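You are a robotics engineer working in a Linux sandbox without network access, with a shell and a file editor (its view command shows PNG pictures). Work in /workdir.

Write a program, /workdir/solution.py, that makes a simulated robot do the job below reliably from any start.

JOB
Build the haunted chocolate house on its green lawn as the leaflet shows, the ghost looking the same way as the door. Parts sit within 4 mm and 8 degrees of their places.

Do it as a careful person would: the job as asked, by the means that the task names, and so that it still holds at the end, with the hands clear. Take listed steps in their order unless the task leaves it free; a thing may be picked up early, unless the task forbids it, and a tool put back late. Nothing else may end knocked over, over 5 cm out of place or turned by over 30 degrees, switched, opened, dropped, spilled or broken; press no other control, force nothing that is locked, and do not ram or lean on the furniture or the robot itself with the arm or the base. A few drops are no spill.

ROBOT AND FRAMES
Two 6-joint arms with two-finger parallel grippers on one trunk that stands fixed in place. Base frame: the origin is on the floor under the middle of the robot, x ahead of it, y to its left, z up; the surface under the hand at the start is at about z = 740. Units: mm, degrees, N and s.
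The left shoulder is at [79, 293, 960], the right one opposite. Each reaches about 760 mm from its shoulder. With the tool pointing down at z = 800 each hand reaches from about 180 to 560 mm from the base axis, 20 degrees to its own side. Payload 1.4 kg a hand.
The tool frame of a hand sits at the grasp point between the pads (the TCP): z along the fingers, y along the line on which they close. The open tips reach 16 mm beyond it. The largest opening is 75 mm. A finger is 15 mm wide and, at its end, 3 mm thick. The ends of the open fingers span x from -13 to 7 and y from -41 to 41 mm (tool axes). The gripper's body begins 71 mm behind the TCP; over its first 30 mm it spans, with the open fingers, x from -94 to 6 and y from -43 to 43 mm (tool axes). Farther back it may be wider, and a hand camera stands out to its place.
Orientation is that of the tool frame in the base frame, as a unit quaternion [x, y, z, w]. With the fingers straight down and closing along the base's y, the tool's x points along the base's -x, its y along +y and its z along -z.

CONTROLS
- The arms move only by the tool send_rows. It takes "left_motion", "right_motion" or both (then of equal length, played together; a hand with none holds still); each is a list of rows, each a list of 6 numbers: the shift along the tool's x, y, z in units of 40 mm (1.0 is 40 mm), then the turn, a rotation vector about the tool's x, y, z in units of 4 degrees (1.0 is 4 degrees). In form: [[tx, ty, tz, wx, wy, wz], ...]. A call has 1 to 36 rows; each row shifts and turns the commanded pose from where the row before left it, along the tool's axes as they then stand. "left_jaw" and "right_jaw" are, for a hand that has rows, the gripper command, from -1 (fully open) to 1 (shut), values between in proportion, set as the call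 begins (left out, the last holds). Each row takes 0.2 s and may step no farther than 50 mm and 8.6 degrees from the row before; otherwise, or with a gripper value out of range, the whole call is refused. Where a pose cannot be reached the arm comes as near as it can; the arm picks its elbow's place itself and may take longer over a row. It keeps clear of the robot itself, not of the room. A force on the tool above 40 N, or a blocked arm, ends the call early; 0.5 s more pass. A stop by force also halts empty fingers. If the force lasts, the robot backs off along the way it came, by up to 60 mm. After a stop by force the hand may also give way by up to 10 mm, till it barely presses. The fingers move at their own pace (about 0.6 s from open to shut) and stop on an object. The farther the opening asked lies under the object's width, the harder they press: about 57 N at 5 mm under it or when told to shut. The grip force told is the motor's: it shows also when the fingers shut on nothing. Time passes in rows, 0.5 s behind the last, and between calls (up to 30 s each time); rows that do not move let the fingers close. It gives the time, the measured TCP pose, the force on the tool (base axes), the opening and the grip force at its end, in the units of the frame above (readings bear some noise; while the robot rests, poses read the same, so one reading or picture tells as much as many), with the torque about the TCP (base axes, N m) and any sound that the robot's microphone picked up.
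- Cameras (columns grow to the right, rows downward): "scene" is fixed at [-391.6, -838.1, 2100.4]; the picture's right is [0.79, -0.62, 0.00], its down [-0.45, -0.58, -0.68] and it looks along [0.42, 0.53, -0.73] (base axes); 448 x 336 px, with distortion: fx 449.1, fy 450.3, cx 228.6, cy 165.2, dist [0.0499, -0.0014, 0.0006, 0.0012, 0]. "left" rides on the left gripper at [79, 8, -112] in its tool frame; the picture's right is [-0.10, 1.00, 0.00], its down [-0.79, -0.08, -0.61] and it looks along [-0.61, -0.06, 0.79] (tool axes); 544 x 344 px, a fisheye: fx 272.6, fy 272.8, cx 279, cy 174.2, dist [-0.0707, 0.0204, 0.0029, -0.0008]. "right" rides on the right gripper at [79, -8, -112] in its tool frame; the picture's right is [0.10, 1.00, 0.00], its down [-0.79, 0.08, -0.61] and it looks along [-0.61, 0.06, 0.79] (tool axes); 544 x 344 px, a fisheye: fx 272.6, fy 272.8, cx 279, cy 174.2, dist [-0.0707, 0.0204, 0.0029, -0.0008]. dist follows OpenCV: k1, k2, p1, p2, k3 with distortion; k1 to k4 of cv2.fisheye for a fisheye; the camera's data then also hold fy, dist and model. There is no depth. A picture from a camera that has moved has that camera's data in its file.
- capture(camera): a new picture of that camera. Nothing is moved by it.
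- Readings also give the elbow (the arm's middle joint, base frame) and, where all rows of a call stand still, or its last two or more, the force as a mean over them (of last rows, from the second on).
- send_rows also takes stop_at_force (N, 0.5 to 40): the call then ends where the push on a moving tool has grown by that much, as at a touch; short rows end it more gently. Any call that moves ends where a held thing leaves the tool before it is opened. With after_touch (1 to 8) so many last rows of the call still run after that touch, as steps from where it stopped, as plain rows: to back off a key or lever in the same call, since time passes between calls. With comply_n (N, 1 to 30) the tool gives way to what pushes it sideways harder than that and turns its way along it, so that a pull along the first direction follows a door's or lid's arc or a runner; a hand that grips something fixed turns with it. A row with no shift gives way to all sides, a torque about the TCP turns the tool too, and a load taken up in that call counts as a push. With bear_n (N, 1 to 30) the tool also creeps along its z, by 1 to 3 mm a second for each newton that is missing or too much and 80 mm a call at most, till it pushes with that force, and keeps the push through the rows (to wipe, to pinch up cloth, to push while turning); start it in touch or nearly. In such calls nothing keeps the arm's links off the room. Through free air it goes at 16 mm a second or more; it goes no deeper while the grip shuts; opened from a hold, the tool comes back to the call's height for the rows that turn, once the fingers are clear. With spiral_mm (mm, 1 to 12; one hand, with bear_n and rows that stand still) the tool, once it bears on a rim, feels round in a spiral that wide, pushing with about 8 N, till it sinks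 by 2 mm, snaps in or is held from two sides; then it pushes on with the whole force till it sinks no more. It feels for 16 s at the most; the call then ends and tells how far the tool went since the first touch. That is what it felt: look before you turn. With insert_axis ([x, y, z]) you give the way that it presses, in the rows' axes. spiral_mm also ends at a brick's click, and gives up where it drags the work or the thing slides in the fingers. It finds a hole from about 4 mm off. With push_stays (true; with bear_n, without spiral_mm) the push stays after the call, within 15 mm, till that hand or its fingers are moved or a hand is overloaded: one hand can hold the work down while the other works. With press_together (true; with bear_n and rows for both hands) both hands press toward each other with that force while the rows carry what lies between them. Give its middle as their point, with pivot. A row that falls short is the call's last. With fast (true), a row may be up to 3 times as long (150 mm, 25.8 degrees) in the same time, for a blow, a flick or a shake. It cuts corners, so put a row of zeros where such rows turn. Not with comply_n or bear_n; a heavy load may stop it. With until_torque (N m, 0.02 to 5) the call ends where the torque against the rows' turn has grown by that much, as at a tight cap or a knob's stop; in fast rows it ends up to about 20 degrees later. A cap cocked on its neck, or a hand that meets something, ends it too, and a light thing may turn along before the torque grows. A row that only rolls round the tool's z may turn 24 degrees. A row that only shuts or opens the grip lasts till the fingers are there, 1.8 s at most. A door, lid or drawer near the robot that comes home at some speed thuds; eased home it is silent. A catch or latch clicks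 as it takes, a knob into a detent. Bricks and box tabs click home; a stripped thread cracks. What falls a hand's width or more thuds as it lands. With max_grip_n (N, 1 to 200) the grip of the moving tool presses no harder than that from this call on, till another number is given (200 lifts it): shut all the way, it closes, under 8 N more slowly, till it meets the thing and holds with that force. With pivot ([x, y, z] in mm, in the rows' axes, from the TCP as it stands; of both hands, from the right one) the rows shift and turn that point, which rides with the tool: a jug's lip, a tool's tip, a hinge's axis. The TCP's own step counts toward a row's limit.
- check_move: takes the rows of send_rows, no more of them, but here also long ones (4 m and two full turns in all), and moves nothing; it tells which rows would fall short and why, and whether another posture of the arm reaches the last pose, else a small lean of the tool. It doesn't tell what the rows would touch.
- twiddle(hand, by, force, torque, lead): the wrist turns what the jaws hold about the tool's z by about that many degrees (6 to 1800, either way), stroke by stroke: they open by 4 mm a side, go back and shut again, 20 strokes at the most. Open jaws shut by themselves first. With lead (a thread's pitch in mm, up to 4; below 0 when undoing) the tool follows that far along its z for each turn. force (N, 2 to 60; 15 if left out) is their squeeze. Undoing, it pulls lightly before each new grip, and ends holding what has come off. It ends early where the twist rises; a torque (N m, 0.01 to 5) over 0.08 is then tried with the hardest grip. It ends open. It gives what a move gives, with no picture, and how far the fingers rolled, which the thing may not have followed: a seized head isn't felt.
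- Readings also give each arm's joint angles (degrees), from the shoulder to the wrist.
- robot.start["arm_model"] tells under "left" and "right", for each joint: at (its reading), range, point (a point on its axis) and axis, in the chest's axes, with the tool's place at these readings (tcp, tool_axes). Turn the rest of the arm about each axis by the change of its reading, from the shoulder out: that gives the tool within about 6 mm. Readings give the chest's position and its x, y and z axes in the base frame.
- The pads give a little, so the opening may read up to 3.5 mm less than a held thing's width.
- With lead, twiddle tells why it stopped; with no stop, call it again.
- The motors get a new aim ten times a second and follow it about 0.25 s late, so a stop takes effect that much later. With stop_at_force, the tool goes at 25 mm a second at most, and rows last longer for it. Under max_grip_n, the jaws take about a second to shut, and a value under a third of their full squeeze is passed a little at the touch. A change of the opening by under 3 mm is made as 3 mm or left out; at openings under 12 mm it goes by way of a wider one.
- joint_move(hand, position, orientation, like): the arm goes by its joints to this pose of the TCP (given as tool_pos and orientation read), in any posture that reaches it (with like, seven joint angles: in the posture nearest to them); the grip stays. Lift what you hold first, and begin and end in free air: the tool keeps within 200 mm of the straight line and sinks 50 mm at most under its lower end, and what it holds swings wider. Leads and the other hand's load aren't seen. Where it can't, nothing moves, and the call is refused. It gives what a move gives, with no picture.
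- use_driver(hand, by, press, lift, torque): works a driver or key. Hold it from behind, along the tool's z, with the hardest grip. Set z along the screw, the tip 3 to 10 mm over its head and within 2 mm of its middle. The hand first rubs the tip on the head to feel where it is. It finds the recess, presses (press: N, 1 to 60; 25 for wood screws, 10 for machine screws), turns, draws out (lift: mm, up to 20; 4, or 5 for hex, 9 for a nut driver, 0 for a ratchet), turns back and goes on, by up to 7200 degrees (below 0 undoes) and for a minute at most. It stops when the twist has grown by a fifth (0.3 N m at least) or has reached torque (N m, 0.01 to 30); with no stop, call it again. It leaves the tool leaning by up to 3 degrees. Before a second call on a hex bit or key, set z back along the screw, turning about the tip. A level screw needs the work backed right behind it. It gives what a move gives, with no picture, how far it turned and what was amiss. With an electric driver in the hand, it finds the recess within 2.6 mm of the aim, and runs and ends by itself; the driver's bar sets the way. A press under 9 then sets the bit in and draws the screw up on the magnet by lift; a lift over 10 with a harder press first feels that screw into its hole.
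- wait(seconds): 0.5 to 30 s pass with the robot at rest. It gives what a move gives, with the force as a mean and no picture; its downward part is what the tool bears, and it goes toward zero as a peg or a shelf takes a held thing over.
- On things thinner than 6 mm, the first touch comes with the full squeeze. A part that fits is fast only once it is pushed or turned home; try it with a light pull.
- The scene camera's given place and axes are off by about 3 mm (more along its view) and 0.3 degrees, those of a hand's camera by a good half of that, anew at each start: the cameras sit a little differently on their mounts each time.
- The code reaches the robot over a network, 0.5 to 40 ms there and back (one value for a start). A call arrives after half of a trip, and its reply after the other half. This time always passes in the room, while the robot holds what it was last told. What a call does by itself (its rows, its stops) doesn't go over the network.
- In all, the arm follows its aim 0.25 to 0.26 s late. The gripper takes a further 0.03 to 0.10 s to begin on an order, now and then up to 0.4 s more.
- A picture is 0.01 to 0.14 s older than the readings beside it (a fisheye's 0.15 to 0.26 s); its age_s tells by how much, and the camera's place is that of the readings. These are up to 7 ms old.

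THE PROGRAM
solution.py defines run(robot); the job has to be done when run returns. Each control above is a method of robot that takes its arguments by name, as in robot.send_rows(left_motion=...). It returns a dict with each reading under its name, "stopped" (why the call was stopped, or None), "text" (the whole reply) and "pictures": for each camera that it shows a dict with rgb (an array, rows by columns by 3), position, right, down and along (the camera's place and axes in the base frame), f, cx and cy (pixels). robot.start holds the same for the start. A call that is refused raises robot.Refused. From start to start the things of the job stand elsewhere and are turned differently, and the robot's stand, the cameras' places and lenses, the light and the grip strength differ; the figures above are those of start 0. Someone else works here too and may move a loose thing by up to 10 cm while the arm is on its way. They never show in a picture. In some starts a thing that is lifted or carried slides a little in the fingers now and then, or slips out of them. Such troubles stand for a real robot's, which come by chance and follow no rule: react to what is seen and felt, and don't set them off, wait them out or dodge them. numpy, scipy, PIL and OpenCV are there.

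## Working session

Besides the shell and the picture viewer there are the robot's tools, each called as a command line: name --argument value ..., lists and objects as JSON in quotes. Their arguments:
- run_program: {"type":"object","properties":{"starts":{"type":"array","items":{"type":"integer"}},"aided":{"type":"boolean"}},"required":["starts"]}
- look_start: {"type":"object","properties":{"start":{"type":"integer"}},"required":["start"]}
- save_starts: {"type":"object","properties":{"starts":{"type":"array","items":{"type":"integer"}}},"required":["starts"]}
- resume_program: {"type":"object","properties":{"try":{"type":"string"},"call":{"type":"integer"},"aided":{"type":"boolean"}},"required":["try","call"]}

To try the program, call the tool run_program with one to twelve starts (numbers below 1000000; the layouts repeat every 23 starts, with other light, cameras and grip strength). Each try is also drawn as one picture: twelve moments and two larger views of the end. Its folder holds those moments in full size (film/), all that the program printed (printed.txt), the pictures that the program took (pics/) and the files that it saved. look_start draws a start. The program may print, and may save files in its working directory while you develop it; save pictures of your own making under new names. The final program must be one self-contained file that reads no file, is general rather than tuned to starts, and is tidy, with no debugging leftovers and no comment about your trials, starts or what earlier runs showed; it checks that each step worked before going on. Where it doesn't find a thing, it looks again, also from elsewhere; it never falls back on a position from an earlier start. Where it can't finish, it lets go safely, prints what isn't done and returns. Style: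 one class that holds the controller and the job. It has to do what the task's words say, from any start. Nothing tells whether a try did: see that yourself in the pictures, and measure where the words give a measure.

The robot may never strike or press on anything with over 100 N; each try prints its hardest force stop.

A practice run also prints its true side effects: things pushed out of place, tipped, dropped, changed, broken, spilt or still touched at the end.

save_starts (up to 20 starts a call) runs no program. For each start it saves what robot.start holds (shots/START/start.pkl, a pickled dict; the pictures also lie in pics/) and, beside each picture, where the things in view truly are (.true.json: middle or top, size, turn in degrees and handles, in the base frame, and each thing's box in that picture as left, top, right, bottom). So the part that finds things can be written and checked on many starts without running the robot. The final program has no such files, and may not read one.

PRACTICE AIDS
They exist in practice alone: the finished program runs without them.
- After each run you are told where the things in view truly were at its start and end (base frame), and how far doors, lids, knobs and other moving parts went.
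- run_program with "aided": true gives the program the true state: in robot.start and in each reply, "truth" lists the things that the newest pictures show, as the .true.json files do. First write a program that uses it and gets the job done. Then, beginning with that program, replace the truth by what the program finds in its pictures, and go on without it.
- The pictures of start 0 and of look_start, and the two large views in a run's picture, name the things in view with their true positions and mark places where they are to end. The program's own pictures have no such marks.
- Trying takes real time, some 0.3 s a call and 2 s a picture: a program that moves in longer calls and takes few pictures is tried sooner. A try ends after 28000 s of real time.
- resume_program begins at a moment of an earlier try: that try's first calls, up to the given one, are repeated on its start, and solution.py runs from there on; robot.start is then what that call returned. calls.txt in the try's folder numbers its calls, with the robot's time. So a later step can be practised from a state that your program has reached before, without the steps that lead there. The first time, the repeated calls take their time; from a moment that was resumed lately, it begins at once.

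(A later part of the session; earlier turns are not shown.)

View /tmp/m.png

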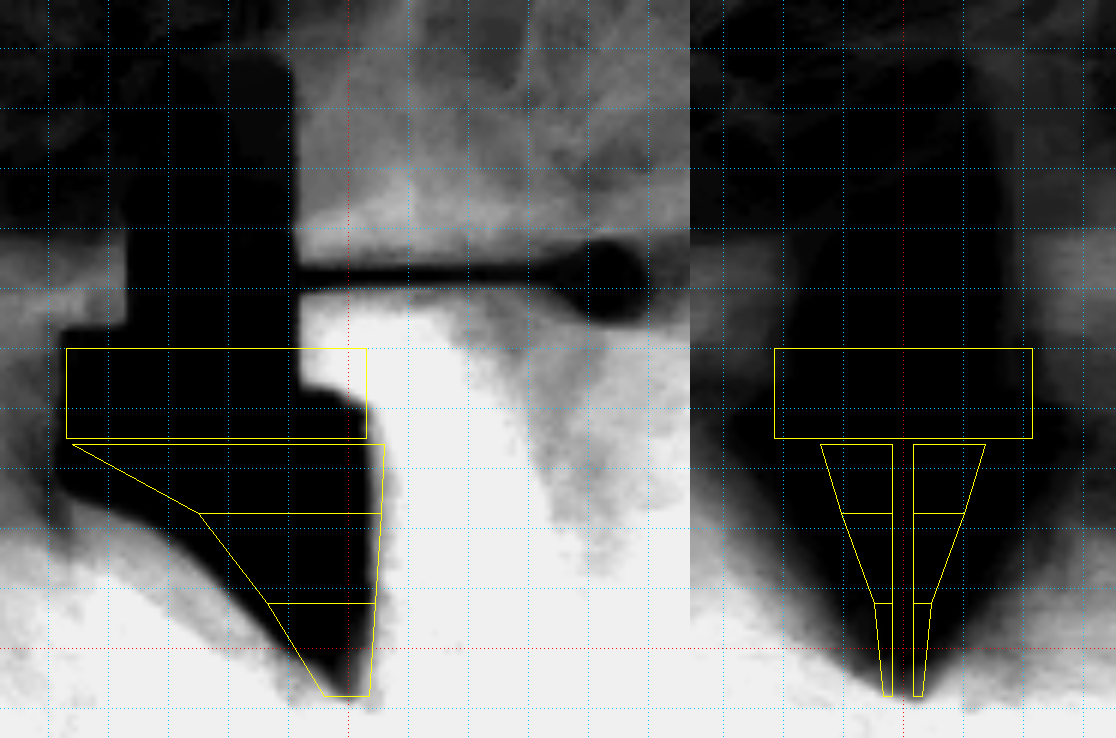

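```bash
cd /workdir && python3 - <<'E'
from ed import F
f=F('p1')
f.sub("sections = ((-68, -92, 12, 24), (-45, -50, 11, 17), (-15, -27, 9, 6), (16 + grow, -8, 7, 3))",
      "sections = ((-68, -95, 10, 24), (-49, -95, 9, 19), (-38, -62, 9, 14), (-15, -36, 8, 6), (16 + grow, -8, 7, 3))")
f.sub("box((-94, 6 + 4 * grow), (-43 - grow, 43 + grow), (-100, -70 + 3 * grow))","box((-95, 6 + 4 * grow), (-43 - grow, 43 + grow), (-106, -70 + 3 * grow))")
f.sub("[(x, 0, -130, 12, 0) for x in (0, 20, 40, 60)]","[(x, 0, -126, 12, 0) for x in (0, 20, 40, 60)]")
f.sub("box((80, 96), (-13, 13), (-132, -116))","box((77, 93), (-13, 13), (-130, -115))")
E
cat > a.py <<'E'
from lk import *
for run,ns in (('021_start19',(407,411)),('021_start17',(1043,1047)),('021_start21',(670,785)),('021_start22',(478,479))):
  for n in ns:
    if not os.path.exists(f'runs/{run}/ck{n:03d}_look.pkl'): print(run,n,'-');continue
    b,arm=load(run,n);arm=[a for a in b.arms.values() if a.held][0]
    tool=b.place(arm.tool);roof=b.things[-5]
    pts=apply(tool,HAND[:,:3]+HAND[:,4:]*[0,arm.gap/2,0])
    for dy in (0,4,8,12,16,20):
        pose=b.place(b.lawn)@shift(-25,22+dy,66)
        d=distances([(roof.shape,pose)],pts)-HAND[:,3];k=d.argmin();print('%.1f'%d[k],end=' ')
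    print(run,n,HAND[k,:4])
E
python3 a.py
```

```text
0.2 2.0 5.7 8.4 12.4 13.5 021_start19 407 [-73.  -15.7 -41.7   0. ]
-1.7 -1.7 -1.7 0.2 2.1 2.5 021_start19 411 [-89.5 -18.2 -47.2   0. ]
0.7 3.2 6.1 10.1 12.3 12.3 021_start17 1043 [-73.  -15.7 -41.7   0. ]
-1.8 -1.8 -1.8 0.5 2.0 2.0 021_start17 1047 [-89.5 -18.2 -47.2   0. ]
-1.0 1.0 5.0 8.7 12.4 16.1 021_start21 670 [-29.    5.2  -7.2   0. ]Traceback (most recent call last):
  File "/workdir/a.py", line 5, in <module>
    b,arm=load(run,n);arm=[a for a in b.arms.values() if a.held][0]
                          ~~~~~~~~~~~~~~~~~~~~~~~~~~~~~~~~~~~~~~^^^
IndexError: list index out of range
```

```bash
cd /workdir && cat ins.py | head -40; python3 ins.py 021 | head -120 | cut -c1-200
```

```text
import re,sys,numpy as np,glob
def vec(t): return np.array(t.split(),float)
def parse(run):
    out=[];cur=None;play=None
    for l in open(f'runs/{run}/log.txt'):
        m=re.search(r'TAKE (.*) (left|right) lean (\S+) \[(.*?)\] w (\S+)',l)
        if m: take=(m[2][0],m[3],m[5])
        m=re.search(r'\[(\d+) .*INSERT (.*)',l)
        if m: cur=dict(run=run,n=int(m[1]),kind=m[2],take=take,ev=[]);out.append(cur)
        m=re.search(r'play . (\d+) gap \S+ lag \[(.*?)\] \[(.*?)\] F \[(.*?)\]',l)
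        if m: play=(int(m[1]),vec(m[2]),vec(m[4].replace(',',' ')))
        m=re.search(r'\[(\d+) .*to seat \[(.*?)\]',l)
        if m and cur: cur['ev'].append((int(m[1]),play,vec(m[2])))
        if 'PLACED' in l or 'TAKE' in l or 'SET DOWN' in l: cur=None
    return out
if __name__=='__main__':
    from collections import defaultdict
    S=defaultdict(list)
    for run in sorted(r[5:] for r in glob.glob(f'runs/{sys.argv[1]}*')):
        for i in parse(run):
            S[i['kind']].append('%s:%d'%(run.split('start')[1],sum(e[1][0]==13 for e in i['ev'])))
    for k,v in S.items(): print(k,' '.join(v))
side wall 12:4 12:4 13:4 13:4 14:4 14:4 15:4 15:4 16:6 16:4 17:8 17:18 17:16 17:16 17:6 18:4 18:4 19:8 19:4 20:6 20:4 21:4 21:4 22:4 22:6 3:4 3:4
moon gable 12:18 12:8 13:4 14:4 14:14 15:4 16:6 17:10 17:4 18:4 19:6 20:4 21:4 22:4 3:4
door gable 13:4 14:4 15:4 16:10 16:4 17:4 18:4 19:4 20:4 21:4 22:4 3:4
tower 17:4 19:4 21:4 22:6
spire 17:4 19:4 21:4 22:4
tombstone 17:8 17:4 19:4 19:6 21:4 21:4 22:4 22:14
pumpkin 17:4 19:4 21:14 21:10 22:4
ghost 17:4 21:2 21:0 21:0 21:0 21:10 22:4
```

```bash
cd /workdir && cat > ii.py <<'E'
import sys,re
run,n0,n1=sys.argv[1],int(sys.argv[2]),int(sys.argv[3]);row='';k=0
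for l in open(f'runs/{run}/log.txt'):
    m=re.match(r'\[(\d+) ',l)
    if not m: 
        if row and n0<=n<=n1: row+=' '+l.strip()[:40]
        continue
    n=int(m[1])
    if not n0<=n<=n1: continue
    l=re.sub(r' +',' ',l).replace('[ ','[').replace('. ',' ').replace('-0 ','0 ')
    p=re.search(r'play (.) (\d+) gap \S+ lag \[(.*?)\] \[(.*?)\] F \[(.*?)\]',l)
    if p:
        if row: print(row)
        row='%d %s%s F%s'%(n,p[1],p[2],[round(float(v)) for v in p[5].split(',')]);row=row.replace(', ',' ');continue
    p=re.search(r'look (.) (.*)',l)
    if p:
        a=re.findall(r'!?\w+:(\d+/\d+)',p[2]);kind=sys.argv[4];own=re.findall(r'!?'+kind+r':\d+/\d+',p[2]);la=re.findall(r'!?lawn:(\d+)/',p[2])
        row+=' | %s L%s %s'%(p[1],''.join(la),','.join(o.split(':')[1] for o in own));continue
    p=re.search(r'to seat \[(.*?)\]',l)
    if p: row+=' ('+p[1]+')';continue
    if 'in hand' not in l and 'truth' not in l: row+=' '+l.strip()[l.find(']')+1:60]
print(row)
E
python3 ii.py 021_start17 130 235 side
```

```text
 | l L 75/64
131 l1 F[-1 0 0]
132 l10 F[0 -1 -1]
133 l19 F[-1 1 0]
134 r20 F[-3 0 0]  watch from 344 side 0.83 up 0.50 7.0s | r L89 75/28,91/55 | l L82 94/72,78/46  INSERT side wall
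138 l10 F[0 0 -1] | r L95 88/8,87/52 (-0.4 -0.9 13.6 -0.1 5.3 0.3) | l L87 93/98,89/38 (-0.4 -0.9 13.8 -0.2 4.9 0.4)
142 l2 F[2 -1 -1] | r L93 86/7,81/54 (-1.1 -1.5 14 0 5.6 0 ) | l L88 97/97,71/45 (-0.9 -1.2 14.3 -0.2 5.5 0 )
146 l2 F[-1 1 0] | r L95 89/9,84/58 (-5.1 1.2 19.3 0.2 6.2 0.1) | l L87 95/97,72/46 (-4.9 1.5 19.7 0.2 5.9 0.1)
150 l2 F[0 0 -1] | r L93 100/8,84/56 (-2.3 -0.4 16.3 -0.1 5.6 -0.2) | l L86 98/97,74/46 (-2 0.2 16.7 -0.1 5.4 -0.1)
154 l13 F[-1 1 0] | r L97 100/6,70/50 (-2.9 -1.1 7.5 -0.2 5.2 0 ) | l L87 93/101,69/45 (-2.6 -0.2 8 -0.3 4.9 -0.2)
158 l13 F[-5 1 12] | r L94 70/10,83/48 (-1.2 -0.3 7.8 -0.5 0.3 -0.3) | l L86 91/96,75/44 (-0.6 1.2 8.7 -0.4 0 -0.4)
162 l10 F[-3 0 13] | r L96 79/14,82/50 (-7 1.9 7.8 -0.1 0.7 0.1) | l L88 95/104,56/45 (-6.7 2.8 8.4 -0.1 0.5 0.2)
166 l3 F[-2 1 4]
167 l5 F[0 -1 0] | r L93 76/17,84/55 (-7.5 3.1 15.8 -0.1 0.3 0.5) | l L87 93/101,52/54 (-7.4 2.6 16.1 -0.2 -0.1 0.3)
171 l8 F[2 0 -1] | r L93 100/7,85/54 (-0.3 -1.9 14.9 -0.1 5.2 0.3) | l L90 95/98,53/53 (-0.4 -2.7 14.7 -0.1 4.8 0.5)
175 l2 F[0 0 -1] | r L94 88/8,88/58 (-3.9 0.2 19.1 0.2 6.2 0.1) | l L88 97/99,56/54 (-3.7 0.7 19.6 0.2 5.8 0.1)
179 l2 F[1 0 0] | r L94 86/7,77/61 (-2.5 0.4 17 0.2 5.5 0.1) | l L88 96/98,57/53 (-2.5 0.3 17.1 0.2 5.4 0.1)
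183 l13 F[-1 0 2] | r L93 80/5,87/53 (-3 2.3 11.1 0.3 6.3 -0.1) | l L98 95/97,76/41 (-2.9 2.2 11.2 0.3 6 -0.2)
187 l1 F[-1 1 0]
188 l5 F[1 0 -1] | r L96 100/7,85/60 (-3.2 1.8 17.3 -0.1 6.4 -0.1) | l L90 96/98,60/52 (-3.2 1 17.2 -0.2 6 -0.2)
192 l2 F[0 -1 -1] | r L93 86/7,76/54 (-2.7 -1.5 16.8 0.1 5.8 -0.1) | l L89 94/98,57/54 (-2.1 0.3 17.8 0.1 5.6 -0.2)
196 l2 F[0 0 0] | r L95 86/7,78/59 (-3 -0.3 17.7 0.2 5.9 -0.1) | l L90 94/100,61/54 (-3 -0.4 17.7 0.2 5.8 -0.1)
200 l13 F[-2 1 -1] | r L93 80/5,73/51 (-3.6 0 9.4 0.3 6.1 0.1) | l L100 95/99,70/46 (-3.3 -0.2 9.5 0.3 5.6 0 )
204 l13 F[-3 2 8] | r L94 75/8,79/48 (-1 1.1 8 -0.2 0.7 0.3) | l L87 94/100,76/46 (-0.6 1.4 8.6 -0.2 0.1 0.1)
208 l10 F[-3 0 11] | r L96 89/9,87/52 (-6.7 2.7 8.1 0.2 0.7 0.2) | l L90 94/105,67/46 (-6.6 3.4 8.8 0.2 0.5 0.2)
212 l3 F[-1 0 1]
213 l5 F[0 -1 0] | r L92 92/12,81/62 (-6.6 3.5 16.3 0.2 0 0.4) | l L86 97/102,63/46 (-6.4 3.3 16.5 0 -0.5 0.4)
217 l7 F[1 -1 -1] | r L92 100/5,78/54 (-0.2 -2.3 15.5 0.1 5.4 -0.1) | l L99 93/99,72/46 (-0.6 -3.7 15 0.1 5 0.1)
221 l2 F[-1 0 -2] | r L95 100/5,78/58 (-2.6 0 17.2 0.1 6.1 0 ) | l L99 93/98,62/48 (-2.4 -0.3 17.3 0.1 5.7 0 )
225 l13 F[-1 1 0] | r L93 100/3,86/51 (-2.6 1.1 10.1 0.1 5.9 0.1) | l L100 83/99,74/38 (-2.7 0.4 10 0 5.6 -0.1)
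229 l13 F[-4 2 8] | r L94 100/6,88/50 (-2.7 2.7 7.9 -0.1 0.4 0.4) | l L96 93/102,61/38 (-2.3 3 8.6 -0.1 -0.3 0.1)
233 l10 F[-2 0 8] | r L96 100/8,80/50 (-10.2 4.2 8.2 0.5 0.8 0.7)
```

```bash
cd /workdir && cat > tt.py <<'E'
# truth of the held thing in the lawn frame against the estimate
import sys
from lk import *
run,n0,n1=sys.argv[1],int(sys.argv[2]),int(sys.argv[3])
log=pickle.load(open(f'runs/{run}/calls.pkl','rb'));cks=sorted((int(os.path.basename(f)[2:].split('_')[0]),f) for f in glob.glob(f'runs/{run}/ck*_look.pkl'))
for (n,f),(n2,f2) in zip(cks,cks[1:]):
    if n0<=n<=n1 and n2==n+1:
        b=Dev.__new__(Dev);b.robot=Record(n=0);b.resume(f2);arm=[a for a in b.arms.values() if a.held]
        if not arm: continue
        th=arm[0].held;T=[c for c in log if c[0]==n2][0][3]['truth'];c=apply(b.place(th),th.shape.middle)[0]
        L=[t for t in T if 'lawn' in t['name']][0];P=shift(*L['centre'][:2],TABLE)@turn(Z,L['yaw'])
        t=min((t for t in T if th.kind in t['name']),key=lambda t:length(np.array(t['centre'])-c),default=None)
        if t: print(n,'true',apply(np.linalg.inv(P),np.array(t['centre'],float))[0],'tilt',t['tilt'],t['foot_top_z'],'est',apply(np.linalg.inv(b.lawn.pose),c)[0],'lawn',L['centre'],L['yaw'],L['tilt'],as_step(b.lawn.pose))
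E
python3 tt.py 021_start17 150 166; python3 lk.py 021_start17 160 130 30 330 200 4 >/dev/null; cp /tmp/lk.png /tmp/l1.png; python3 lk.py 021_start17 161 170 30 370 200 4 > /dev/null; python3 -c "
import cv2,numpy as np
cv2.imwrite('/tmp/m.png',cv2.resize(np.vstack([cv2.imread('/tmp/l1.png'),cv2.imread('/tmp/lk.png')]),None,fx=.8,fy=.8,interpolation=cv2.INTER_AREA))"
```

```text
152 true [27.1 20.6 56. ] tilt 6 [760.0, 831.0] est [25.6 21.2 54.1] lawn [532.0, 64.0, 748.0] -87.0 0 [531.3  63.7 740.2   0.1   0.  -86.8]
156 true [27.2 21.6 47. ] tilt 5 [752.0, 823.0] est [25.  22.  45.3] lawn [532.0, 64.0, 748.0] -87.0 0 [531.3  63.6 740.1   0.1   0.  -86.9]
160 true [29.2 22.5 48. ] tilt 0 [756.0, 820.0] est [26.  23.  45.8] lawn [532.0, 64.0, 748.0] -87.0 0 [531.4  63.6 740.1   0.1   0.  -86.9]
164 true [30.4 26.4 48. ] tilt 0 [756.0, 820.0] est [27.9 28.6 45.8] lawn [533.0, 64.0, 748.0] -87.0 0 [531.4  63.5 740.1   0.1   0.  -86.8]
```

View /tmp/m.png

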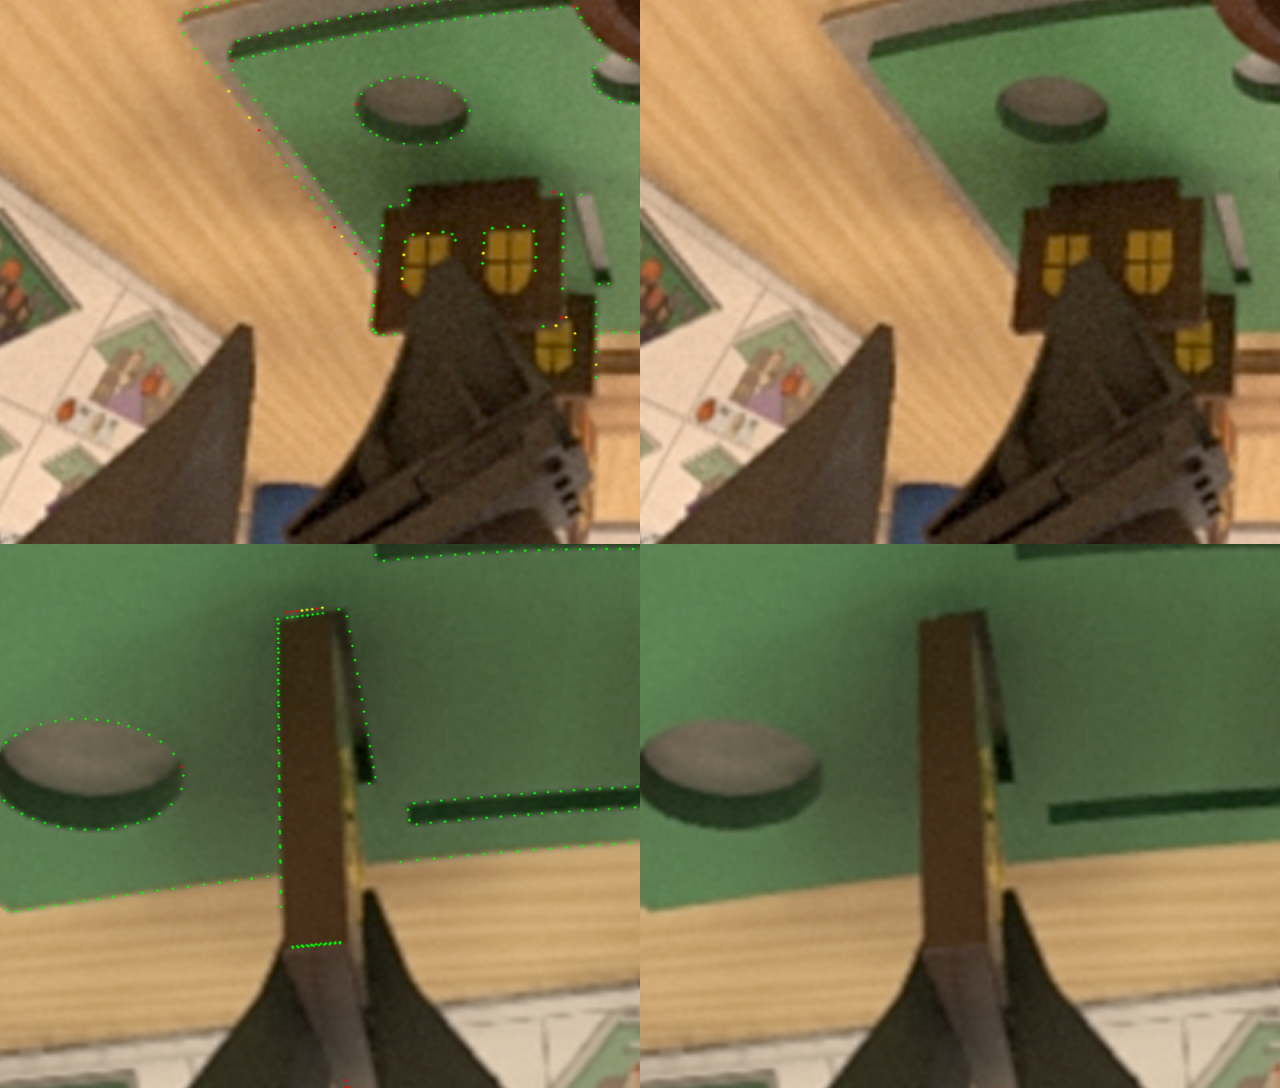

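```bash
cd /workdir && cat > rp.py <<'E'
# replays the looks of every insertion of aided runs and compares with the truth
import sys
from lk import *
from multiprocessing import Pool
class Rep:
    n=0
    def capture(s,camera): return s.next.pop(0)
def one(job):
    run,f=job;n0=int(os.path.basename(f)[2:].split('_')[0])
    log=pickle.load(open(f'runs/{run}/calls.pkl','rb'));caps=[c[0] for c in log if c[1]=='capture'];files=pics(run)[-len(caps):]
    b=Builder.__new__(Builder);vars(b).update(pickle.load(open(f,'rb')));b.robot=Rep()
    for t in b.things: t.shape=MODELS[t.kind]
    arm=[a for a in b.arms.values() if a.held][0];th=arm.held;out=[];k=n0;pairs=0
    b.loosen(th,b.slack(th));b.watcher=b.arms[OTHER[arm.hand]]
    while k<len(log)-1 and pairs<PAIRS:
        c=log[k];k+=1
        if c[1]!='capture':
            b.take_readings(c[3]);rows=c[2].get(arm.hand+'_motion',[])
            if arm.hand+'_jaw' in c[2]: break
            if len(rows)==13: b.loosen(arm.tool,spread(*JOLT/2));b.nudged(b.lawn)
            continue
        if c[2]['camera']==arm.hand or log[k][1]!='capture': break
        b.robot.next=[]
        for cc in (c,log[k]):
            fn=files[caps.index(cc[0])];d=json.load(open(fn[:-4]+'.json'));d['rgb']=np.array(Image.open(fn).convert('RGB'));b.robot.next.append(dict(pictures={cc[2]['camera']:d}))
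        T=log[k][3]['truth']+c[3]['truth'];k+=1;b.resting=True;b.look_holding(arm);pairs+=1
        ce=apply(b.place(th),th.shape.middle)[0]
        L=[t for t in T if 'lawn' in t['name']];t=min((t for t in T if th.kind in t['name']),key=lambda t:length(np.array(t['centre'])-ce),default=None)
        if t and L and length(np.array(t['centre'])-ce)<15:
            e=(ce-b.lawn.pose[:3,3])-(np.array(t['centre'])-[*L[0]['centre'][:2],TABLE])
            los=unit(b.place(b.watcher.camera)[:3,3]-ce);y=b.place(arm.tool)[:3,1];y=unit(y*[1,1,0])*np.sign(y@los);x=np.cross(y,[0,0,1])
            out.append((th.kind,run,c[0],e@x,e@y,e[2],e@los,th.support))
    return out
PAIRS=4
if __name__=='__main__':
    exec(os.environ.get('SET',''))
    jobs=[];seen={}
    for run in sorted(r[5:] for r in glob.glob('runs/'+sys.argv[1]+'*')):
        for f in sorted(glob.glob(f'runs/{run}/ck*_watch.pkl')):
            st=pickle.load(open(f,'rb'));key=run,[a.held.number for a in st['arms'].values() if a.held][0]
            if key not in seen: seen[key]=1;jobs.append((run,f))
    R=sum(Pool(2).map(one,jobs,1),[]);pickle.dump(R,open('/tmp/rp.pkl','wb'))
    for kind in sorted({r[0] for r in R}):
        a=np.array([r[3:] for r in R if r[0]==kind]);print('%-11s %3d'%(kind,len(a)),'mean along/across/z/los',a[:,:4].mean(0).round(2).tolist(),'sd',a[:,:4].std(0).round(2).tolist(),'max',np.abs(a[:,:3]).max(0).round(1).tolist(),'sup %.2f'%a[:,4].mean())
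E
export OMP_NUM_THREADS=1 OPENBLAS_NUM_THREADS=1; time python3 rp.py 021
```

```text
door gable   44 mean along/across/z/los [-0.39, -0.2, -0.16, -0.6] sd [0.73, 0.56, 0.77, 0.62] max [1.6, 1.6, 2.4] sup 0.83
ghost        11 mean along/across/z/los [0.06, 0.45, -1.63, -0.89] sd [0.76, 0.66, 2.76, 2.17] max [1.6, 1.6, 5.6] sup 0.59
moon gable   48 mean along/across/z/los [-0.46, -0.02, -0.44, -0.48] sd [1.32, 1.02, 1.01, 1.2] max [3.5, 2.8, 2.2] sup 0.85
pumpkin      16 mean along/across/z/los [0.43, -0.11, 0.27, 0.13] sd [0.76, 0.69, 0.58, 0.79] max [1.9, 1.5, 1.4] sup 0.33
roof         43 mean along/across/z/los [0.06, 0.74, 0.08, 0.84] sd [1.1, 0.99, 0.7, 1.01] max [2.6, 5.8, 1.8] sup 0.74
side wall    96 mean along/across/z/los [-0.42, -0.45, -0.01, -0.37] sd [0.59, 0.94, 0.84, 0.82] max [1.7, 3.7, 2.1] sup 0.93
spire        16 mean along/across/z/los [-0.83, 0.13, -0.3, 0.24] sd [1.03, 0.67, 0.59, 0.48] max [2.1, 1.4, 1.2] sup 0.53
tombstone    32 mean along/across/z/los [0.26, -0.02, 0.06, -0.14] sd [0.57, 0.52, 0.8, 0.5] max [1.3, 1.4, 1.7] sup 0.64
tower        16 mean along/across/z/los [0.56, -0.12, -1.73, -0.48] sd [2.24, 0.45, 4.38, 1.64] max [5.0, 0.8, 10.2] sup 0.65
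real	1m41.613s
user	3m11.011s
sys	0m5.370s
```

```bash
cd /workdir && python3 - <<'E'
from ed import F
f=F('p2')
f.sub("""            members = [(thing, own, (pixel_rates(view.lens, pose, line.points[own]) * line.normals[own, :, None]).sum(1), rates)
                       for thing, own, pose, rates in self.members(view, line)]
""","""            members = []
            for thing, own, pose, rates in self.members(view, line):
                across = (pixel_rates(view.lens, pose, line.points[own]) * line.normals[own, :, None]).sum(1)
                nearer = across[:, :3] @ (np.linalg.inv(pose)[:3, 3] - thing.shape.middle) * (thing.kind not in TRAYS)
                members.append((thing, own, across, rates, np.c_[across, np.ones(len(across)), nearer] * OUTLINE_ERROR))
""")
f.sub("""                for _, own, across, rates in members:
                    weighted = across.T * weights[own]
                    damping = np.linalg.inv(np.eye(6) + weighted @ across @ OUTLINE_ERROR)
                    information += rates.T @ damping @ weighted @ across @ rates
                    pull += rates.T @ damping @ weighted @ misses[own]
""","""                for _, own, across, rates, biases in members:
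                    weighted, common = across.T * weights[own], biases.T * weights[own]
                    weighted -= weighted @ biases @ np.linalg.solve(np.eye(len(common)) + common @ biases, common)
                    information += rates.T @ weighted @ across @ rates
                    pull += rates.T @ weighted @ misses[own]
""")
f.sub("for _, own, across, rates in members:\n                    left","for _, own, across, rates, _ in members:\n                    left")
f.sub("for thing, own, _, _ in members:","for thing, own, *_ in members:")
f.sub("OUTLINE_ERROR = np.diag(np.square([0.12, 0.12, 0.12, 0.1, 0.1, 0.1]))","# Errors that all of a thing's outline shares: in its pose, in the width of its edges (pixels) and in its size.\nOUTLINE_ERROR = np.array([0.12, 0.12, 0.12, 0.1, 0.1, 0.1, 0.3, 0.008])")
E
export OMP_NUM_THREADS=1 OPENBLAS_NUM_THREADS=1; time python3 rp.py 021
```

```text
door gable   44 mean along/across/z/los [-0.48, -0.15, -0.33, -0.65] sd [0.72, 0.36, 0.58, 0.44] max [2.0, 0.8, 1.9] sup 0.79
ghost        11 mean along/across/z/los [0.42, 0.34, -0.86, -0.23] sd [0.75, 0.62, 2.36, 1.96] max [2.0, 1.4, 4.6] sup 0.58
moon gable   48 mean along/across/z/los [-0.55, -0.02, -0.64, -0.45] sd [1.12, 0.69, 0.84, 0.78] max [3.8, 1.8, 2.2] sup 0.86
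pumpkin      16 mean along/across/z/los [0.69, -0.1, 0.26, -0.02] sd [0.49, 0.73, 0.53, 0.47] max [1.6, 1.5, 1.7] sup 0.32
roof         43 mean along/across/z/los [-0.1, 0.02, -0.11, 0.05] sd [0.79, 1.1, 0.51, 0.94] max [1.8, 4.4, 1.3] sup 0.75
side wall    96 mean along/across/z/los [-0.27, -0.23, -0.08, -0.21] sd [0.59, 0.9, 0.77, 0.7] max [1.7, 3.7, 2.0] sup 0.91
spire        16 mean along/across/z/los [-0.37, 0.09, -0.59, 0.03] sd [0.79, 0.68, 0.64, 0.66] max [1.8, 1.5, 1.9] sup 0.52
tombstone    32 mean along/across/z/los [0.15, 0.05, -0.12, -0.22] sd [0.68, 0.55, 0.73, 0.54] max [1.4, 1.5, 1.6] sup 0.65
tower        16 mean along/across/z/los [-0.88, -0.01, 1.54, 0.73] sd [0.51, 0.45, 0.74, 0.42] max [2.2, 0.9, 3.1] sup 0.62
real	1m30.932s
user	2m53.443s
sys	0m4.468s
```

```bash
cd /workdir && python3 - <<'E'
import pickle,numpy as np
from collections import defaultdict
R=pickle.load(open('/tmp/rp.pkl','rb'));D=defaultdict(list)
for r in R: D[r[0],r[1]].append(r)
for k,v in D.items():
    a=np.array([r[3:6] for r in v])
    if np.abs(a).max()>1.9: print(k[0],k[1][4:],' '.join('%d(%.1f %.1f %.1f s%.0f)'%(r[2],*r[3:6],100*r[7]) for r in v))
E
```

```text
side wall start12 58(0.3 -3.4 1.5 s80) 62(-1.2 -3.7 0.2 s88) 66(-0.8 -3.2 0.4 s74) 70(-0.0 -3.6 1.2 s100) 108(0.4 -1.1 2.0 s89) 112(-0.5 -1.2 0.5 s76) 116(-0.3 -1.1 1.0 s98) 120(-0.8 -1.1 0.1 s100)
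moon gable start12 146(-3.1 -0.1 1.7 s60) 150(-3.8 -0.1 -0.3 s97) 154(-3.3 0.0 0.2 s89) 158(-3.6 -0.6 -0.1 s89)
moon gable start14 141(0.1 0.8 -0.4 s66) 145(-0.8 0.5 -1.7 s87) 149(-0.7 0.6 -2.2 s87) 153(-0.2 0.4 -1.5 s89)
door gable start14 292(-1.4 -0.5 0.0 s75) 296(-2.0 0.4 -0.9 s41) 300(-1.5 -0.0 0.2 s38) 304(-1.7 0.3 -0.3 s59)
roof start16 341(1.4 4.4 0.4 s60) 345(1.7 0.7 -0.3 s72) 349(1.1 0.9 -0.3 s72) 353(1.4 0.8 0.4 s77)
ghost start17 1183(-0.7 0.3 -3.4 s74) 1187(0.3 0.0 -3.6 s71) 1191(0.6 -0.3 -4.6 s67) 1195(0.5 -0.6 -4.0 s62)
tower start17 872(-0.9 -0.3 2.2 s60) 876(-2.2 -0.1 2.1 s58) 880(-1.0 -0.5 3.1 s54) 884(-1.2 -0.4 2.8 s50)
moon gable start18 109(-0.1 -0.2 -0.6 s88) 113(0.1 0.3 -1.2 s86) 117(0.3 -0.0 -2.1 s78) 121(0.1 -0.1 -1.2 s79)
tower start19 314(-1.3 0.1 2.1 s57) 318(-0.9 -0.1 0.5 s62) 322(-1.1 -0.4 1.2 s74) 326(-1.3 0.2 1.1 s66)
door gable start20 212(-0.7 -0.4 -1.0 s81) 216(-0.8 -0.1 -1.5 s78) 220(-0.4 0.0 -1.9 s80) 224(-0.2 -0.7 -1.5 s81)
side wall start21 81(1.1 -1.1 1.9 s91) 85(1.0 -0.9 0.3 s97) 89(0.6 -0.7 1.0 s89) 93(1.2 -0.4 0.5 s89) 119(-1.7 0.6 2.0 s72) 123(-0.9 -0.3 1.4 s74) 127(-0.5 -0.4 1.3 s97) 131(0.1 -0.6 1.2 s97)
moon gable start21 169(-1.9 -1.2 -0.2 s86) 173(-1.6 -0.8 -1.1 s86) 177(-1.8 -1.0 -1.0 s87) 181(-1.1 -0.9 -1.0 s85)
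ghost start21 834(-0.0 0.3 1.1 s57) 838(2.0 1.3 2.0 s5) 842(1.6 1.4 1.7 s9)
spire start22 406(-0.0 0.8 0.5 s100) 410(0.6 0.5 -1.0 s100) 414(0.8 0.1 -1.9 s87) 418(0.6 0.6 -0.6 s100)
```

```bash
cd /workdir && python3 ii.py 021_start12 55 75 side | cut -c1-200; python3 tt.py 021_start12 56 72; python3 -c "
import cv2,numpy as np
cv2.imwrite('/tmp/m.png',np.vstack([cv2.imread('runs/021_start12/ov%03d.jpg'%n)[:500] for n in (66,67)]))"
```

```text
55 l25 F[-2 1 -1]
56 r21 F[0 0 1]  watch from 441 side 0.76 up 0.50 7.2s | r L84 67/48,93/14 | l L79 96/48  INSERT side wall
60 l8 F[0 0 0] | r L78 79/42,86/14 (-4.4 0.7 14.4 -0.1 5.3 0.1) | l L82 90/48 (-4.3 0 14.6 -0.1 5.3 -0.2)
64 l2 F[0 0 -2] | r L79 77/43,86/14 (-2.9 1 14.8 -0.1 5.5 0 ) | l L77 92/39 (-2.9 0.7 15.2 -0.2 5.3 -0.2)
68 l13 F[1 0 -1] | r L78 72/39,86/14 (-2.9 2.2 8.6 0.4 6.1 -0.2) | l L77 100/40 (-1.8 1 8.4 0.9 6 -0.1)
72 l13 F[2 -1 6] | r L78 76/33,86/14 (-1.2 2 0.7 0.3 0.3 -0.4) | l L79 100/42 (-0.4 0.9 0.9 0 -0.2 -0.2)
58 true [-75.4  21.  117. ] tilt 0 [824.0, 889.0] est [-77.1  22.  119.3] lawn [377.0, 166.0, 748.0] 169.0 0 [376.7 172.7 739.1   0.3  -0.2 169.6]
62 true [-72.4  21.6  52. ] tilt 5 [756.0, 827.0] est [-75.2  23.5  52.3] lawn [377.0, 166.0, 748.0] 169.0 0 [375.9 172.6 739.4   0.4  -0.  169.2]
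66 true [-72.3  20.6  52. ] tilt 5 [757.0, 827.0] est [-75.   21.8  52.6] lawn [377.0, 166.0, 748.0] 169.0 0 [375.8 172.6 739.5   0.3   0.1 169.2]
70 true [-72.1  19.6  45. ] tilt 5 [750.0, 821.0] est [-74.   21.5  46.4] lawn [377.0, 166.0, 748.0] 169.0 0 [376.3 173.  739.4   0.3   0.1 169.5]
```

View /tmp/m.png

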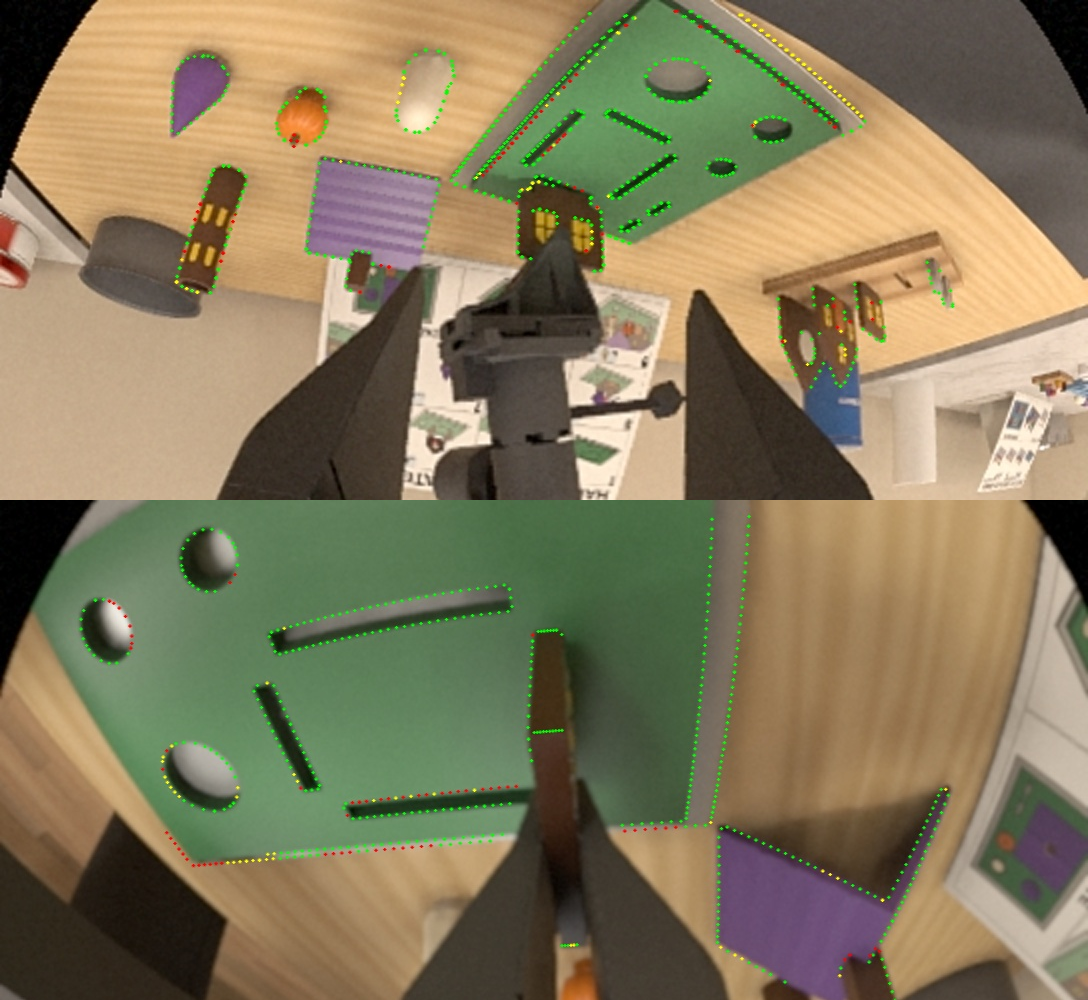

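```bash
cd /workdir && cat > a.py <<'E'
import pickle,glob,numpy as np
for run in sorted(glob.glob('runs/019_*')+glob.glob('runs/021_*'),key=lambda r:int(r.split('start')[1])):
    log=pickle.load(open(run+'/calls.pkl','rb'));D={}
    for c in log:
        if c[1]!='capture': continue
        T=c[3].get('truth') or [];L=[t for t in T if 'lawn' in t['name']]
        if not L: continue
        L=L[0];a=np.radians(L['yaw']);R=np.array([[np.cos(a),np.sin(a)],[-np.sin(a),np.cos(a)]]);D['size']=L['size']
        for t in T:
            p=R@(np.array(t['centre'][:2])-L['centre'][:2])
            if t['foot_top_z'][0]==746 and t['tilt']==0 and t is not L:
                k=t['name'].replace('chocolate ','').replace('round ','')[:4]+('%d'%(p[0]>-25) if 'side' in t['name'] else '%d'%(p[0]>-75) if 'tomb' in t['name'] else '')
                D.setdefault(k,[]).append(p)
    print(run[5:],' '.join('%s(%.1f %.1f)'%(k,*np.mean(v,0)) for k,v in sorted(D.items()) if k!='size'),'' if D['size']==[280,200,16] else D['size'])
E
python3 a.py
```

```text
019_start0 door(-25.3 -19.2) moon(-25.2 63.1) side0(-75.8 21.8) side1(25.7 22.3) tomb0(-95.3 -60.8) tomb1(-53.5 -60.2) towe(79.4 32.6) 
019_start1 door(-24.7 -18.5) ghos(88.9 -47.5) moon(-24.3 63.4) pump(28.6 -55.3) side0(-75.8 22.4) side1(26.4 22.3) tomb0(-95.5 -59.1) tomb1(-53.3 -59.5) towe(80.7 31.8) 
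019_start2 door(-25.3 -18.4) moon(-26.0 62.6) pump(29.0 -56.5) side0(-76.1 21.7) side1(25.9 22.2) tomb0(-95.0 -59.7) tomb1(-53.0 -59.9) towe(79.9 31.9) 
019_start3 moon(-23.8 63.3) side0(-76.0 22.5) side1(26.3 22.5) 
021_start3 door(-24.9 -19.1) moon(-24.7 63.0) side0(-75.7 21.7) side1(26.6 22.4) 
019_start4 door(-24.7 -18.7) moon(-24.8 63.1) side0(-76.4 21.8) side1(26.2 21.7) towe(80.0 32.0) 
019_start5  
019_start6 side0(-71.3 22.7) side1(28.5 22.0) 
019_start7  
019_start8 moon(-24.0 62.9) side0(-75.5 21.6) side1(26.8 21.8) 
019_start9 side0(-75.4 22.1) side1(26.9 21.4) 
019_start10 door(-25.2 -18.9) ghos(87.5 -47.0) moon(-24.8 62.4) pump(27.8 -56.0) side0(-75.2 22.3) side1(26.2 21.8) tomb0(-95.2 -60.8) tomb1(-54.2 -59.9) towe(79.6 32.5) 
019_start11  
021_start12 side0(-72.2 21.6) side1(27.9 22.0) 
021_start13 door(-26.1 -18.4) moon(-25.5 63.5) side0(-76.7 22.8) side1(26.3 21.3) 
021_start14 door(-24.5 -19.1) moon(-25.4 62.4) side0(-75.5 21.7) side1(26.4 21.4) 
021_start15 door(-25.2 -18.9) moon(-25.5 63.1) side0(-76.7 21.5) side1(25.5 21.8) 
021_start16 door(-24.5 -18.3) moon(-25.7 62.6) side0(-75.5 21.9) side1(25.7 22.4) 
021_start17 door(-24.0 -18.4) ghos(88.6 -47.7) moon(-23.7 63.3) pump(28.2 -54.5) side0(-76.0 22.0) side1(26.2 22.4) tomb0(-95.2 -59.1) tomb1(-53.2 -59.3) towe(80.7 32.0) 
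021_start18 door(-24.8 -19.2) moon(-24.8 62.4) side0(-75.2 21.8) side1(26.6 21.4) 
021_start19 door(-25.2 -19.4) moon(-25.6 63.0) pump(29.1 -54.7) side0(-76.2 21.3) side1(25.8 22.5) tomb0(-94.8 -60.2) tomb1(-52.5 -59.9) towe(79.7 32.8) 
021_start20 door(-25.6 -19.0) moon(-25.5 62.3) side0(-76.9 22.7) side1(25.6 21.2) 
021_start21 door(-25.1 -18.9) ghos(88.6 -47.9) moon(-24.7 62.4) pump(27.9 -55.5) side0(-75.7 22.0) side1(26.4 21.8) tomb0(-96.0 -59.1) tomb1(-54.0 -59.1) towe(81.0 31.6) 
021_start22 door(-25.0 -18.3) ghos(88.3 -48.3) moon(-24.3 63.8) pump(28.2 -55.8) side0(-75.8 22.6) side1(26.3 21.6) tomb0(-97.0 -58.7) tomb1(-53.6 -58.9) towe(79.5 31.6) 
```

```bash
cd /workdir && grep -E 'seek lawn|look|TAKE|DRAG|gap' runs/021_start12/log.txt | sed -n '17,40p' | sed -E 's/ +/ /g' | cut -c1-130; grep -E 'seek lawn|TAKE lawn' runs/019_start6/log.txt runs/021_start*/log.txt | cut -c1-120 | sed -E 's/ +/ /g; s/runs.//; s/.log.txt//'
```

```text
[24 37.3] play l 11 gap 74.9 lag [0.6 0.8 1.6] [-0.4 -0. -0.3] F [-1.1, 0.1, -0.2] 
[26 38.3] look l 2.4s
[26 38.3] seek lawn 0.83 [430.9 211.6 740. 0. 0. 95.8] 1.7s
[26 38.3] DRAG lawn [431.6 213.1 95.5] -> [351.6 173.1 175.5] 9
[26 38.3] TAKE lawn left lean 0 [112. -45.7 25.2] w 26 gap 40.0 cost 3.9
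[27 50.0] play l 8 gap 40.0 lag [ 0.2 -0.5 2.1] [0.3 0. 0.3] F [-0.7, 0.5, 0.4] 
[29 51.0] look l lawn:90/367 side:54/28 side:85/55 door:88/74 moon:86/99 roof:83/63 3.3s
[30 53.3] play l 7 gap 40.0 lag [-0.6 -1.3 2.3] [0.3 0. 0.3] F [0.0, 0.5, 0.4] 
[32 54.3] look l lawn:88/401 side:50/2 side:62/21 door:79/58 moon:90/79 roof:71/41 3.2s
[33 56.0] play l 4 gap 40.0 lag [-0.3 -0.8 0.4] [ 0. -0.1 0.1] F [0.4, -0.7, 1.2] 
[35 57.0] look l lawn:85/395 side:61/18 door:76/45 moon:87/63 roof:60/30 2.7s
[36 58.4] play l 1 gap 24.2 lag [-0.2 -0.9 0.2] [ 0.1 -0.1 -0.2] F [-3.6, -0.5, 1.3] 
[38 68.0] play l 43 gap 22.6 lag [22.7 4.7 3. ] [ 5. -2.5 1.6] F [5.1, 6.4, 13.4] 
[39 69.4] play l 4 gap 22.4 lag [ 5.4 -0.2 1.2] [ 0.9 -0.6 0.5] F [-1.2, 3.2, 14.9] 
[40 71.2] play l 1 gap 40.3 lag [6.2 0.3 1.7] [ 1. -0.5 0.5] F [0.0, 0.4, 0.6] 
[41 74.1] play l 12 gap 40.3 lag [ 0.6 0.1 -2. ] [-0.1 -0.2 0. ] F [0.7, 0.1, -1.0] 
[43 75.1] look l lawn:91/347 3.3s
[43 75.1] DRAGGED True [378.1 171.2 740. 0. -0.1 169.3] False
[43 75.1] TAKE side wall left lean -8 [ 0. 0. 54.] w 8 gap 32.0 cost 3.1
[44 79.7] play l 12 gap 32.5 lag [-0.8 -1.3 -0.6] [ 0.1 -0.2 -0.3] F [1.1, 1.3, 0.0] 
[46 80.7] look l tomb:81/31 tomb:78/32 side:96/47 side:84/86 door:79/133 moon:78/68 2.9s
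[47 82.5] play l 5 gap 32.5 lag [-0.6 0.3 0.7] [0.2 0.1 0. ] F [-0.7, -0.9, -0.5] 
[49 83.6] look l tomb:79/34 tomb:70/37 side:87/54 side:77/103 door:78/156 moon:70/66 2.9s
[50 85.6] play l 6 gap 32.5 lag [ 0.3 -0.3 1.1] [ 0. -0.1 0.1] F [0.1, 0.3, 0.3] 
019_start6:[18 30.9] seek lawn 0.89 [ 502.4 169.6 740. -0. -0. -111.3] 4.6s
019_start6:[18 30.9] TAKE lawn left lean -8 [112. -51. 25.4] w 26 gap 40.0 cost 4.1
019_start6:[309 471.9] seek lawn 0.61 [356.5 166.5 740. 0.1 0.1 174.4] 4.6s
019_start6:[324 513.7] seek lawn 0.60 [361. 166.8 740.2 -0. 0.1 174.1] 4.8s
019_start6:[331 542.9] seek lawn 0.61 [360.6 166.8 740. -0. 0.1 174.2] 4.3s
019_start6:[338 572.4] seek lawn 0.60 [361. 166.6 740.1 0. 0.1 174.1] 3.9s
019_start6:[345 601.4] seek lawn 0.60 [360.9 166.6 740. 0. 0.1 174.1] 3.5s
019_start6:[352 630.0] seek lawn 0.60 [360.8 166.8 740.1 -0. 0. 174.1] 4.6s
019_start6:[359 659.3] seek lawn 0.62 [360.5 166.8 740. -0. 0. 174.1] 3.8s
019_start6:[366 688.5] seek lawn 0.61 [360.4 166.8 740. 0. 0. 174.1] 4.1s
019_start6:[373 718.1] seek lawn 0.61 [360.3 166.9 740.1 -0. 0. 174.1] 3.6s
021_start12:[26 38.3] seek lawn 0.83 [430.9 211.6 740. 0. 0. 95.8] 1.7s
021_start12:[26 38.3] TAKE lawn left lean 0 [112. -45.7 25.2] w 26 gap 40.0 cost 3.9
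021_start13:[26 38.2] seek lawn 0.89 [ 561.8 254.7 740. -0. 0. -176.7] 2.9s
021_start13:[26 38.2] TAKE lawn left lean 0 [ 86.6 -11.4 25.2] w 51 gap 66.0 cost 3.3
021_start14:[26 36.8] seek lawn 0.85 [498.5 112. 740. 0. -0. 99.4] 4.1s
021_start14:[26 36.8] TAKE lawn left lean 0 [ 86.6 -11.4 25.2] w 51 gap 66.0 cost 3.4
021_start15:[26 36.8] seek lawn 0.93 [432.1 177.4 740. 0. 0. 176.3] 4.3s
021_start16:[26 37.5] seek lawn 0.82 [ 487.2 45.1 740. -0. 0. -174.3] 2.4s
021_start16:[26 37.5] TAKE lawn left lean 0 [ 86.6 -11.4 25.2] w 51 gap 66.0 cost 3.4
021_start17:[26 36.8] seek lawn 0.85 [565.8 106.5 740. -0. 0.1 175.1] 2.2s
021_start17:[26 36.8] TAKE lawn left lean -40 [46. 25.8 25.3] w 31 gap 36.0 cost 6.5
021_start18:[26 38.0] seek lawn 0.93 [417.5 149.8 740. 0. -0. 172.9] 3.6s
021_start19:[26 38.4] seek lawn 0.93 [452.8 54.1 740. -0. -0. -83.9] 3.7s
021_start20:[26 37.4] seek lawn 0.75 [449.7 65.6 740. -0. -0. -7.7] 1.5s
021_start20:[26 37.4] TAKE lawn left lean -24 [ 78.9 -12.1 26.1] w 51 gap 66.0 cost 3.8
021_start20:[37 58.6] TAKE lawn left lean -8 [46. 35. 25.4] w 31 gap 36.0 cost 5.2
021_start21:[26 37.4] seek lawn 0.92 [544.5 169.7 740. -0. 0. -3.7] 4.0s
021_start21:[26 37.4] TAKE lawn left lean -32 [ 78.8 -12.2 26.1] w 51 gap 66.0 cost 4.2
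021_start21:[37 59.1] TAKE lawn left lean -40 [ 81.8 -72. 25.3] w 26 gap 40.0 cost 5.0
021_start21:[49 72.8] TAKE lawn left lean -8 [-57. -39.5 25.4] w 32 gap 37.0 cost 5.3
021_start22:[26 37.4] seek lawn 0.90 [476.1 74.5 740. 0. 0. 108. ] 2.9s
021_start22:[26 37.4] TAKE lawn left lean 0 [ 86.6 -11.4 25.2] w 51 gap 66.0 cost 3.3
021_start3:[26 37.1] seek lawn 0.91 [ 435.1 108.2 740. 0. 0. -103. ] 2.0s
```

```bash
cd /workdir && cat > a.py <<'E'
from lk import *
ims=[]
for run,n in (('021_start12',29),('021_start12',43),('021_start12',59),('021_start12',138)):
    if not os.path.exists(f'runs/{run}/ck{n:03d}_look.pkl'): print('no',n);continue
    b,arm=load(run,n);os.chdir('/tmp');view=b.look(arm);os.chdir('/workdir')
    k=2.;xs=np.arange(-155,155,1/k);ys=np.arange(115,-115,-1/k);P=np.stack([*np.meshgrid(xs,ys),np.full((len(ys),len(xs)),16.)],-1)
    im=sample((255*(view.rgb[:,:,::-1]/255.)**.7).astype(np.uint8),to_pixels(view.lens,apply(between(b.place(arm.camera),b.lawn.pose),P)))
    for c,_ in b.lawn.shape.pieces[2:]:
        cv2.polylines(im,[cv2.convexHull(((c[:,:2]*[1,-1]+[155,115])*k).round().astype(np.int32))],True,(0,0,255),1)
    ims.append(im)
cv2.imwrite('/tmp/m.png',np.vstack([np.hstack(ims[:2]),np.hstack((ims+ims)[2:4])]))
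E
python3 a.py | cut -c1-150
```

```text
[29 51.0]   look l lawn:91/369 side:54/28 side:85/55 door:85/75 moon:90/98 roof:79/63 0.3s
[43 75.1]   look l lawn:90/347 0.1s
[59 102.8]   look l lawn:80/401 side:96/50 roof:95/115 towe:100/18 ghos:80/20 0.3s
[59 102.8]     in hand [-0.3 -0.3  1.4  0.4 -0.6  0.5]
no 138
```

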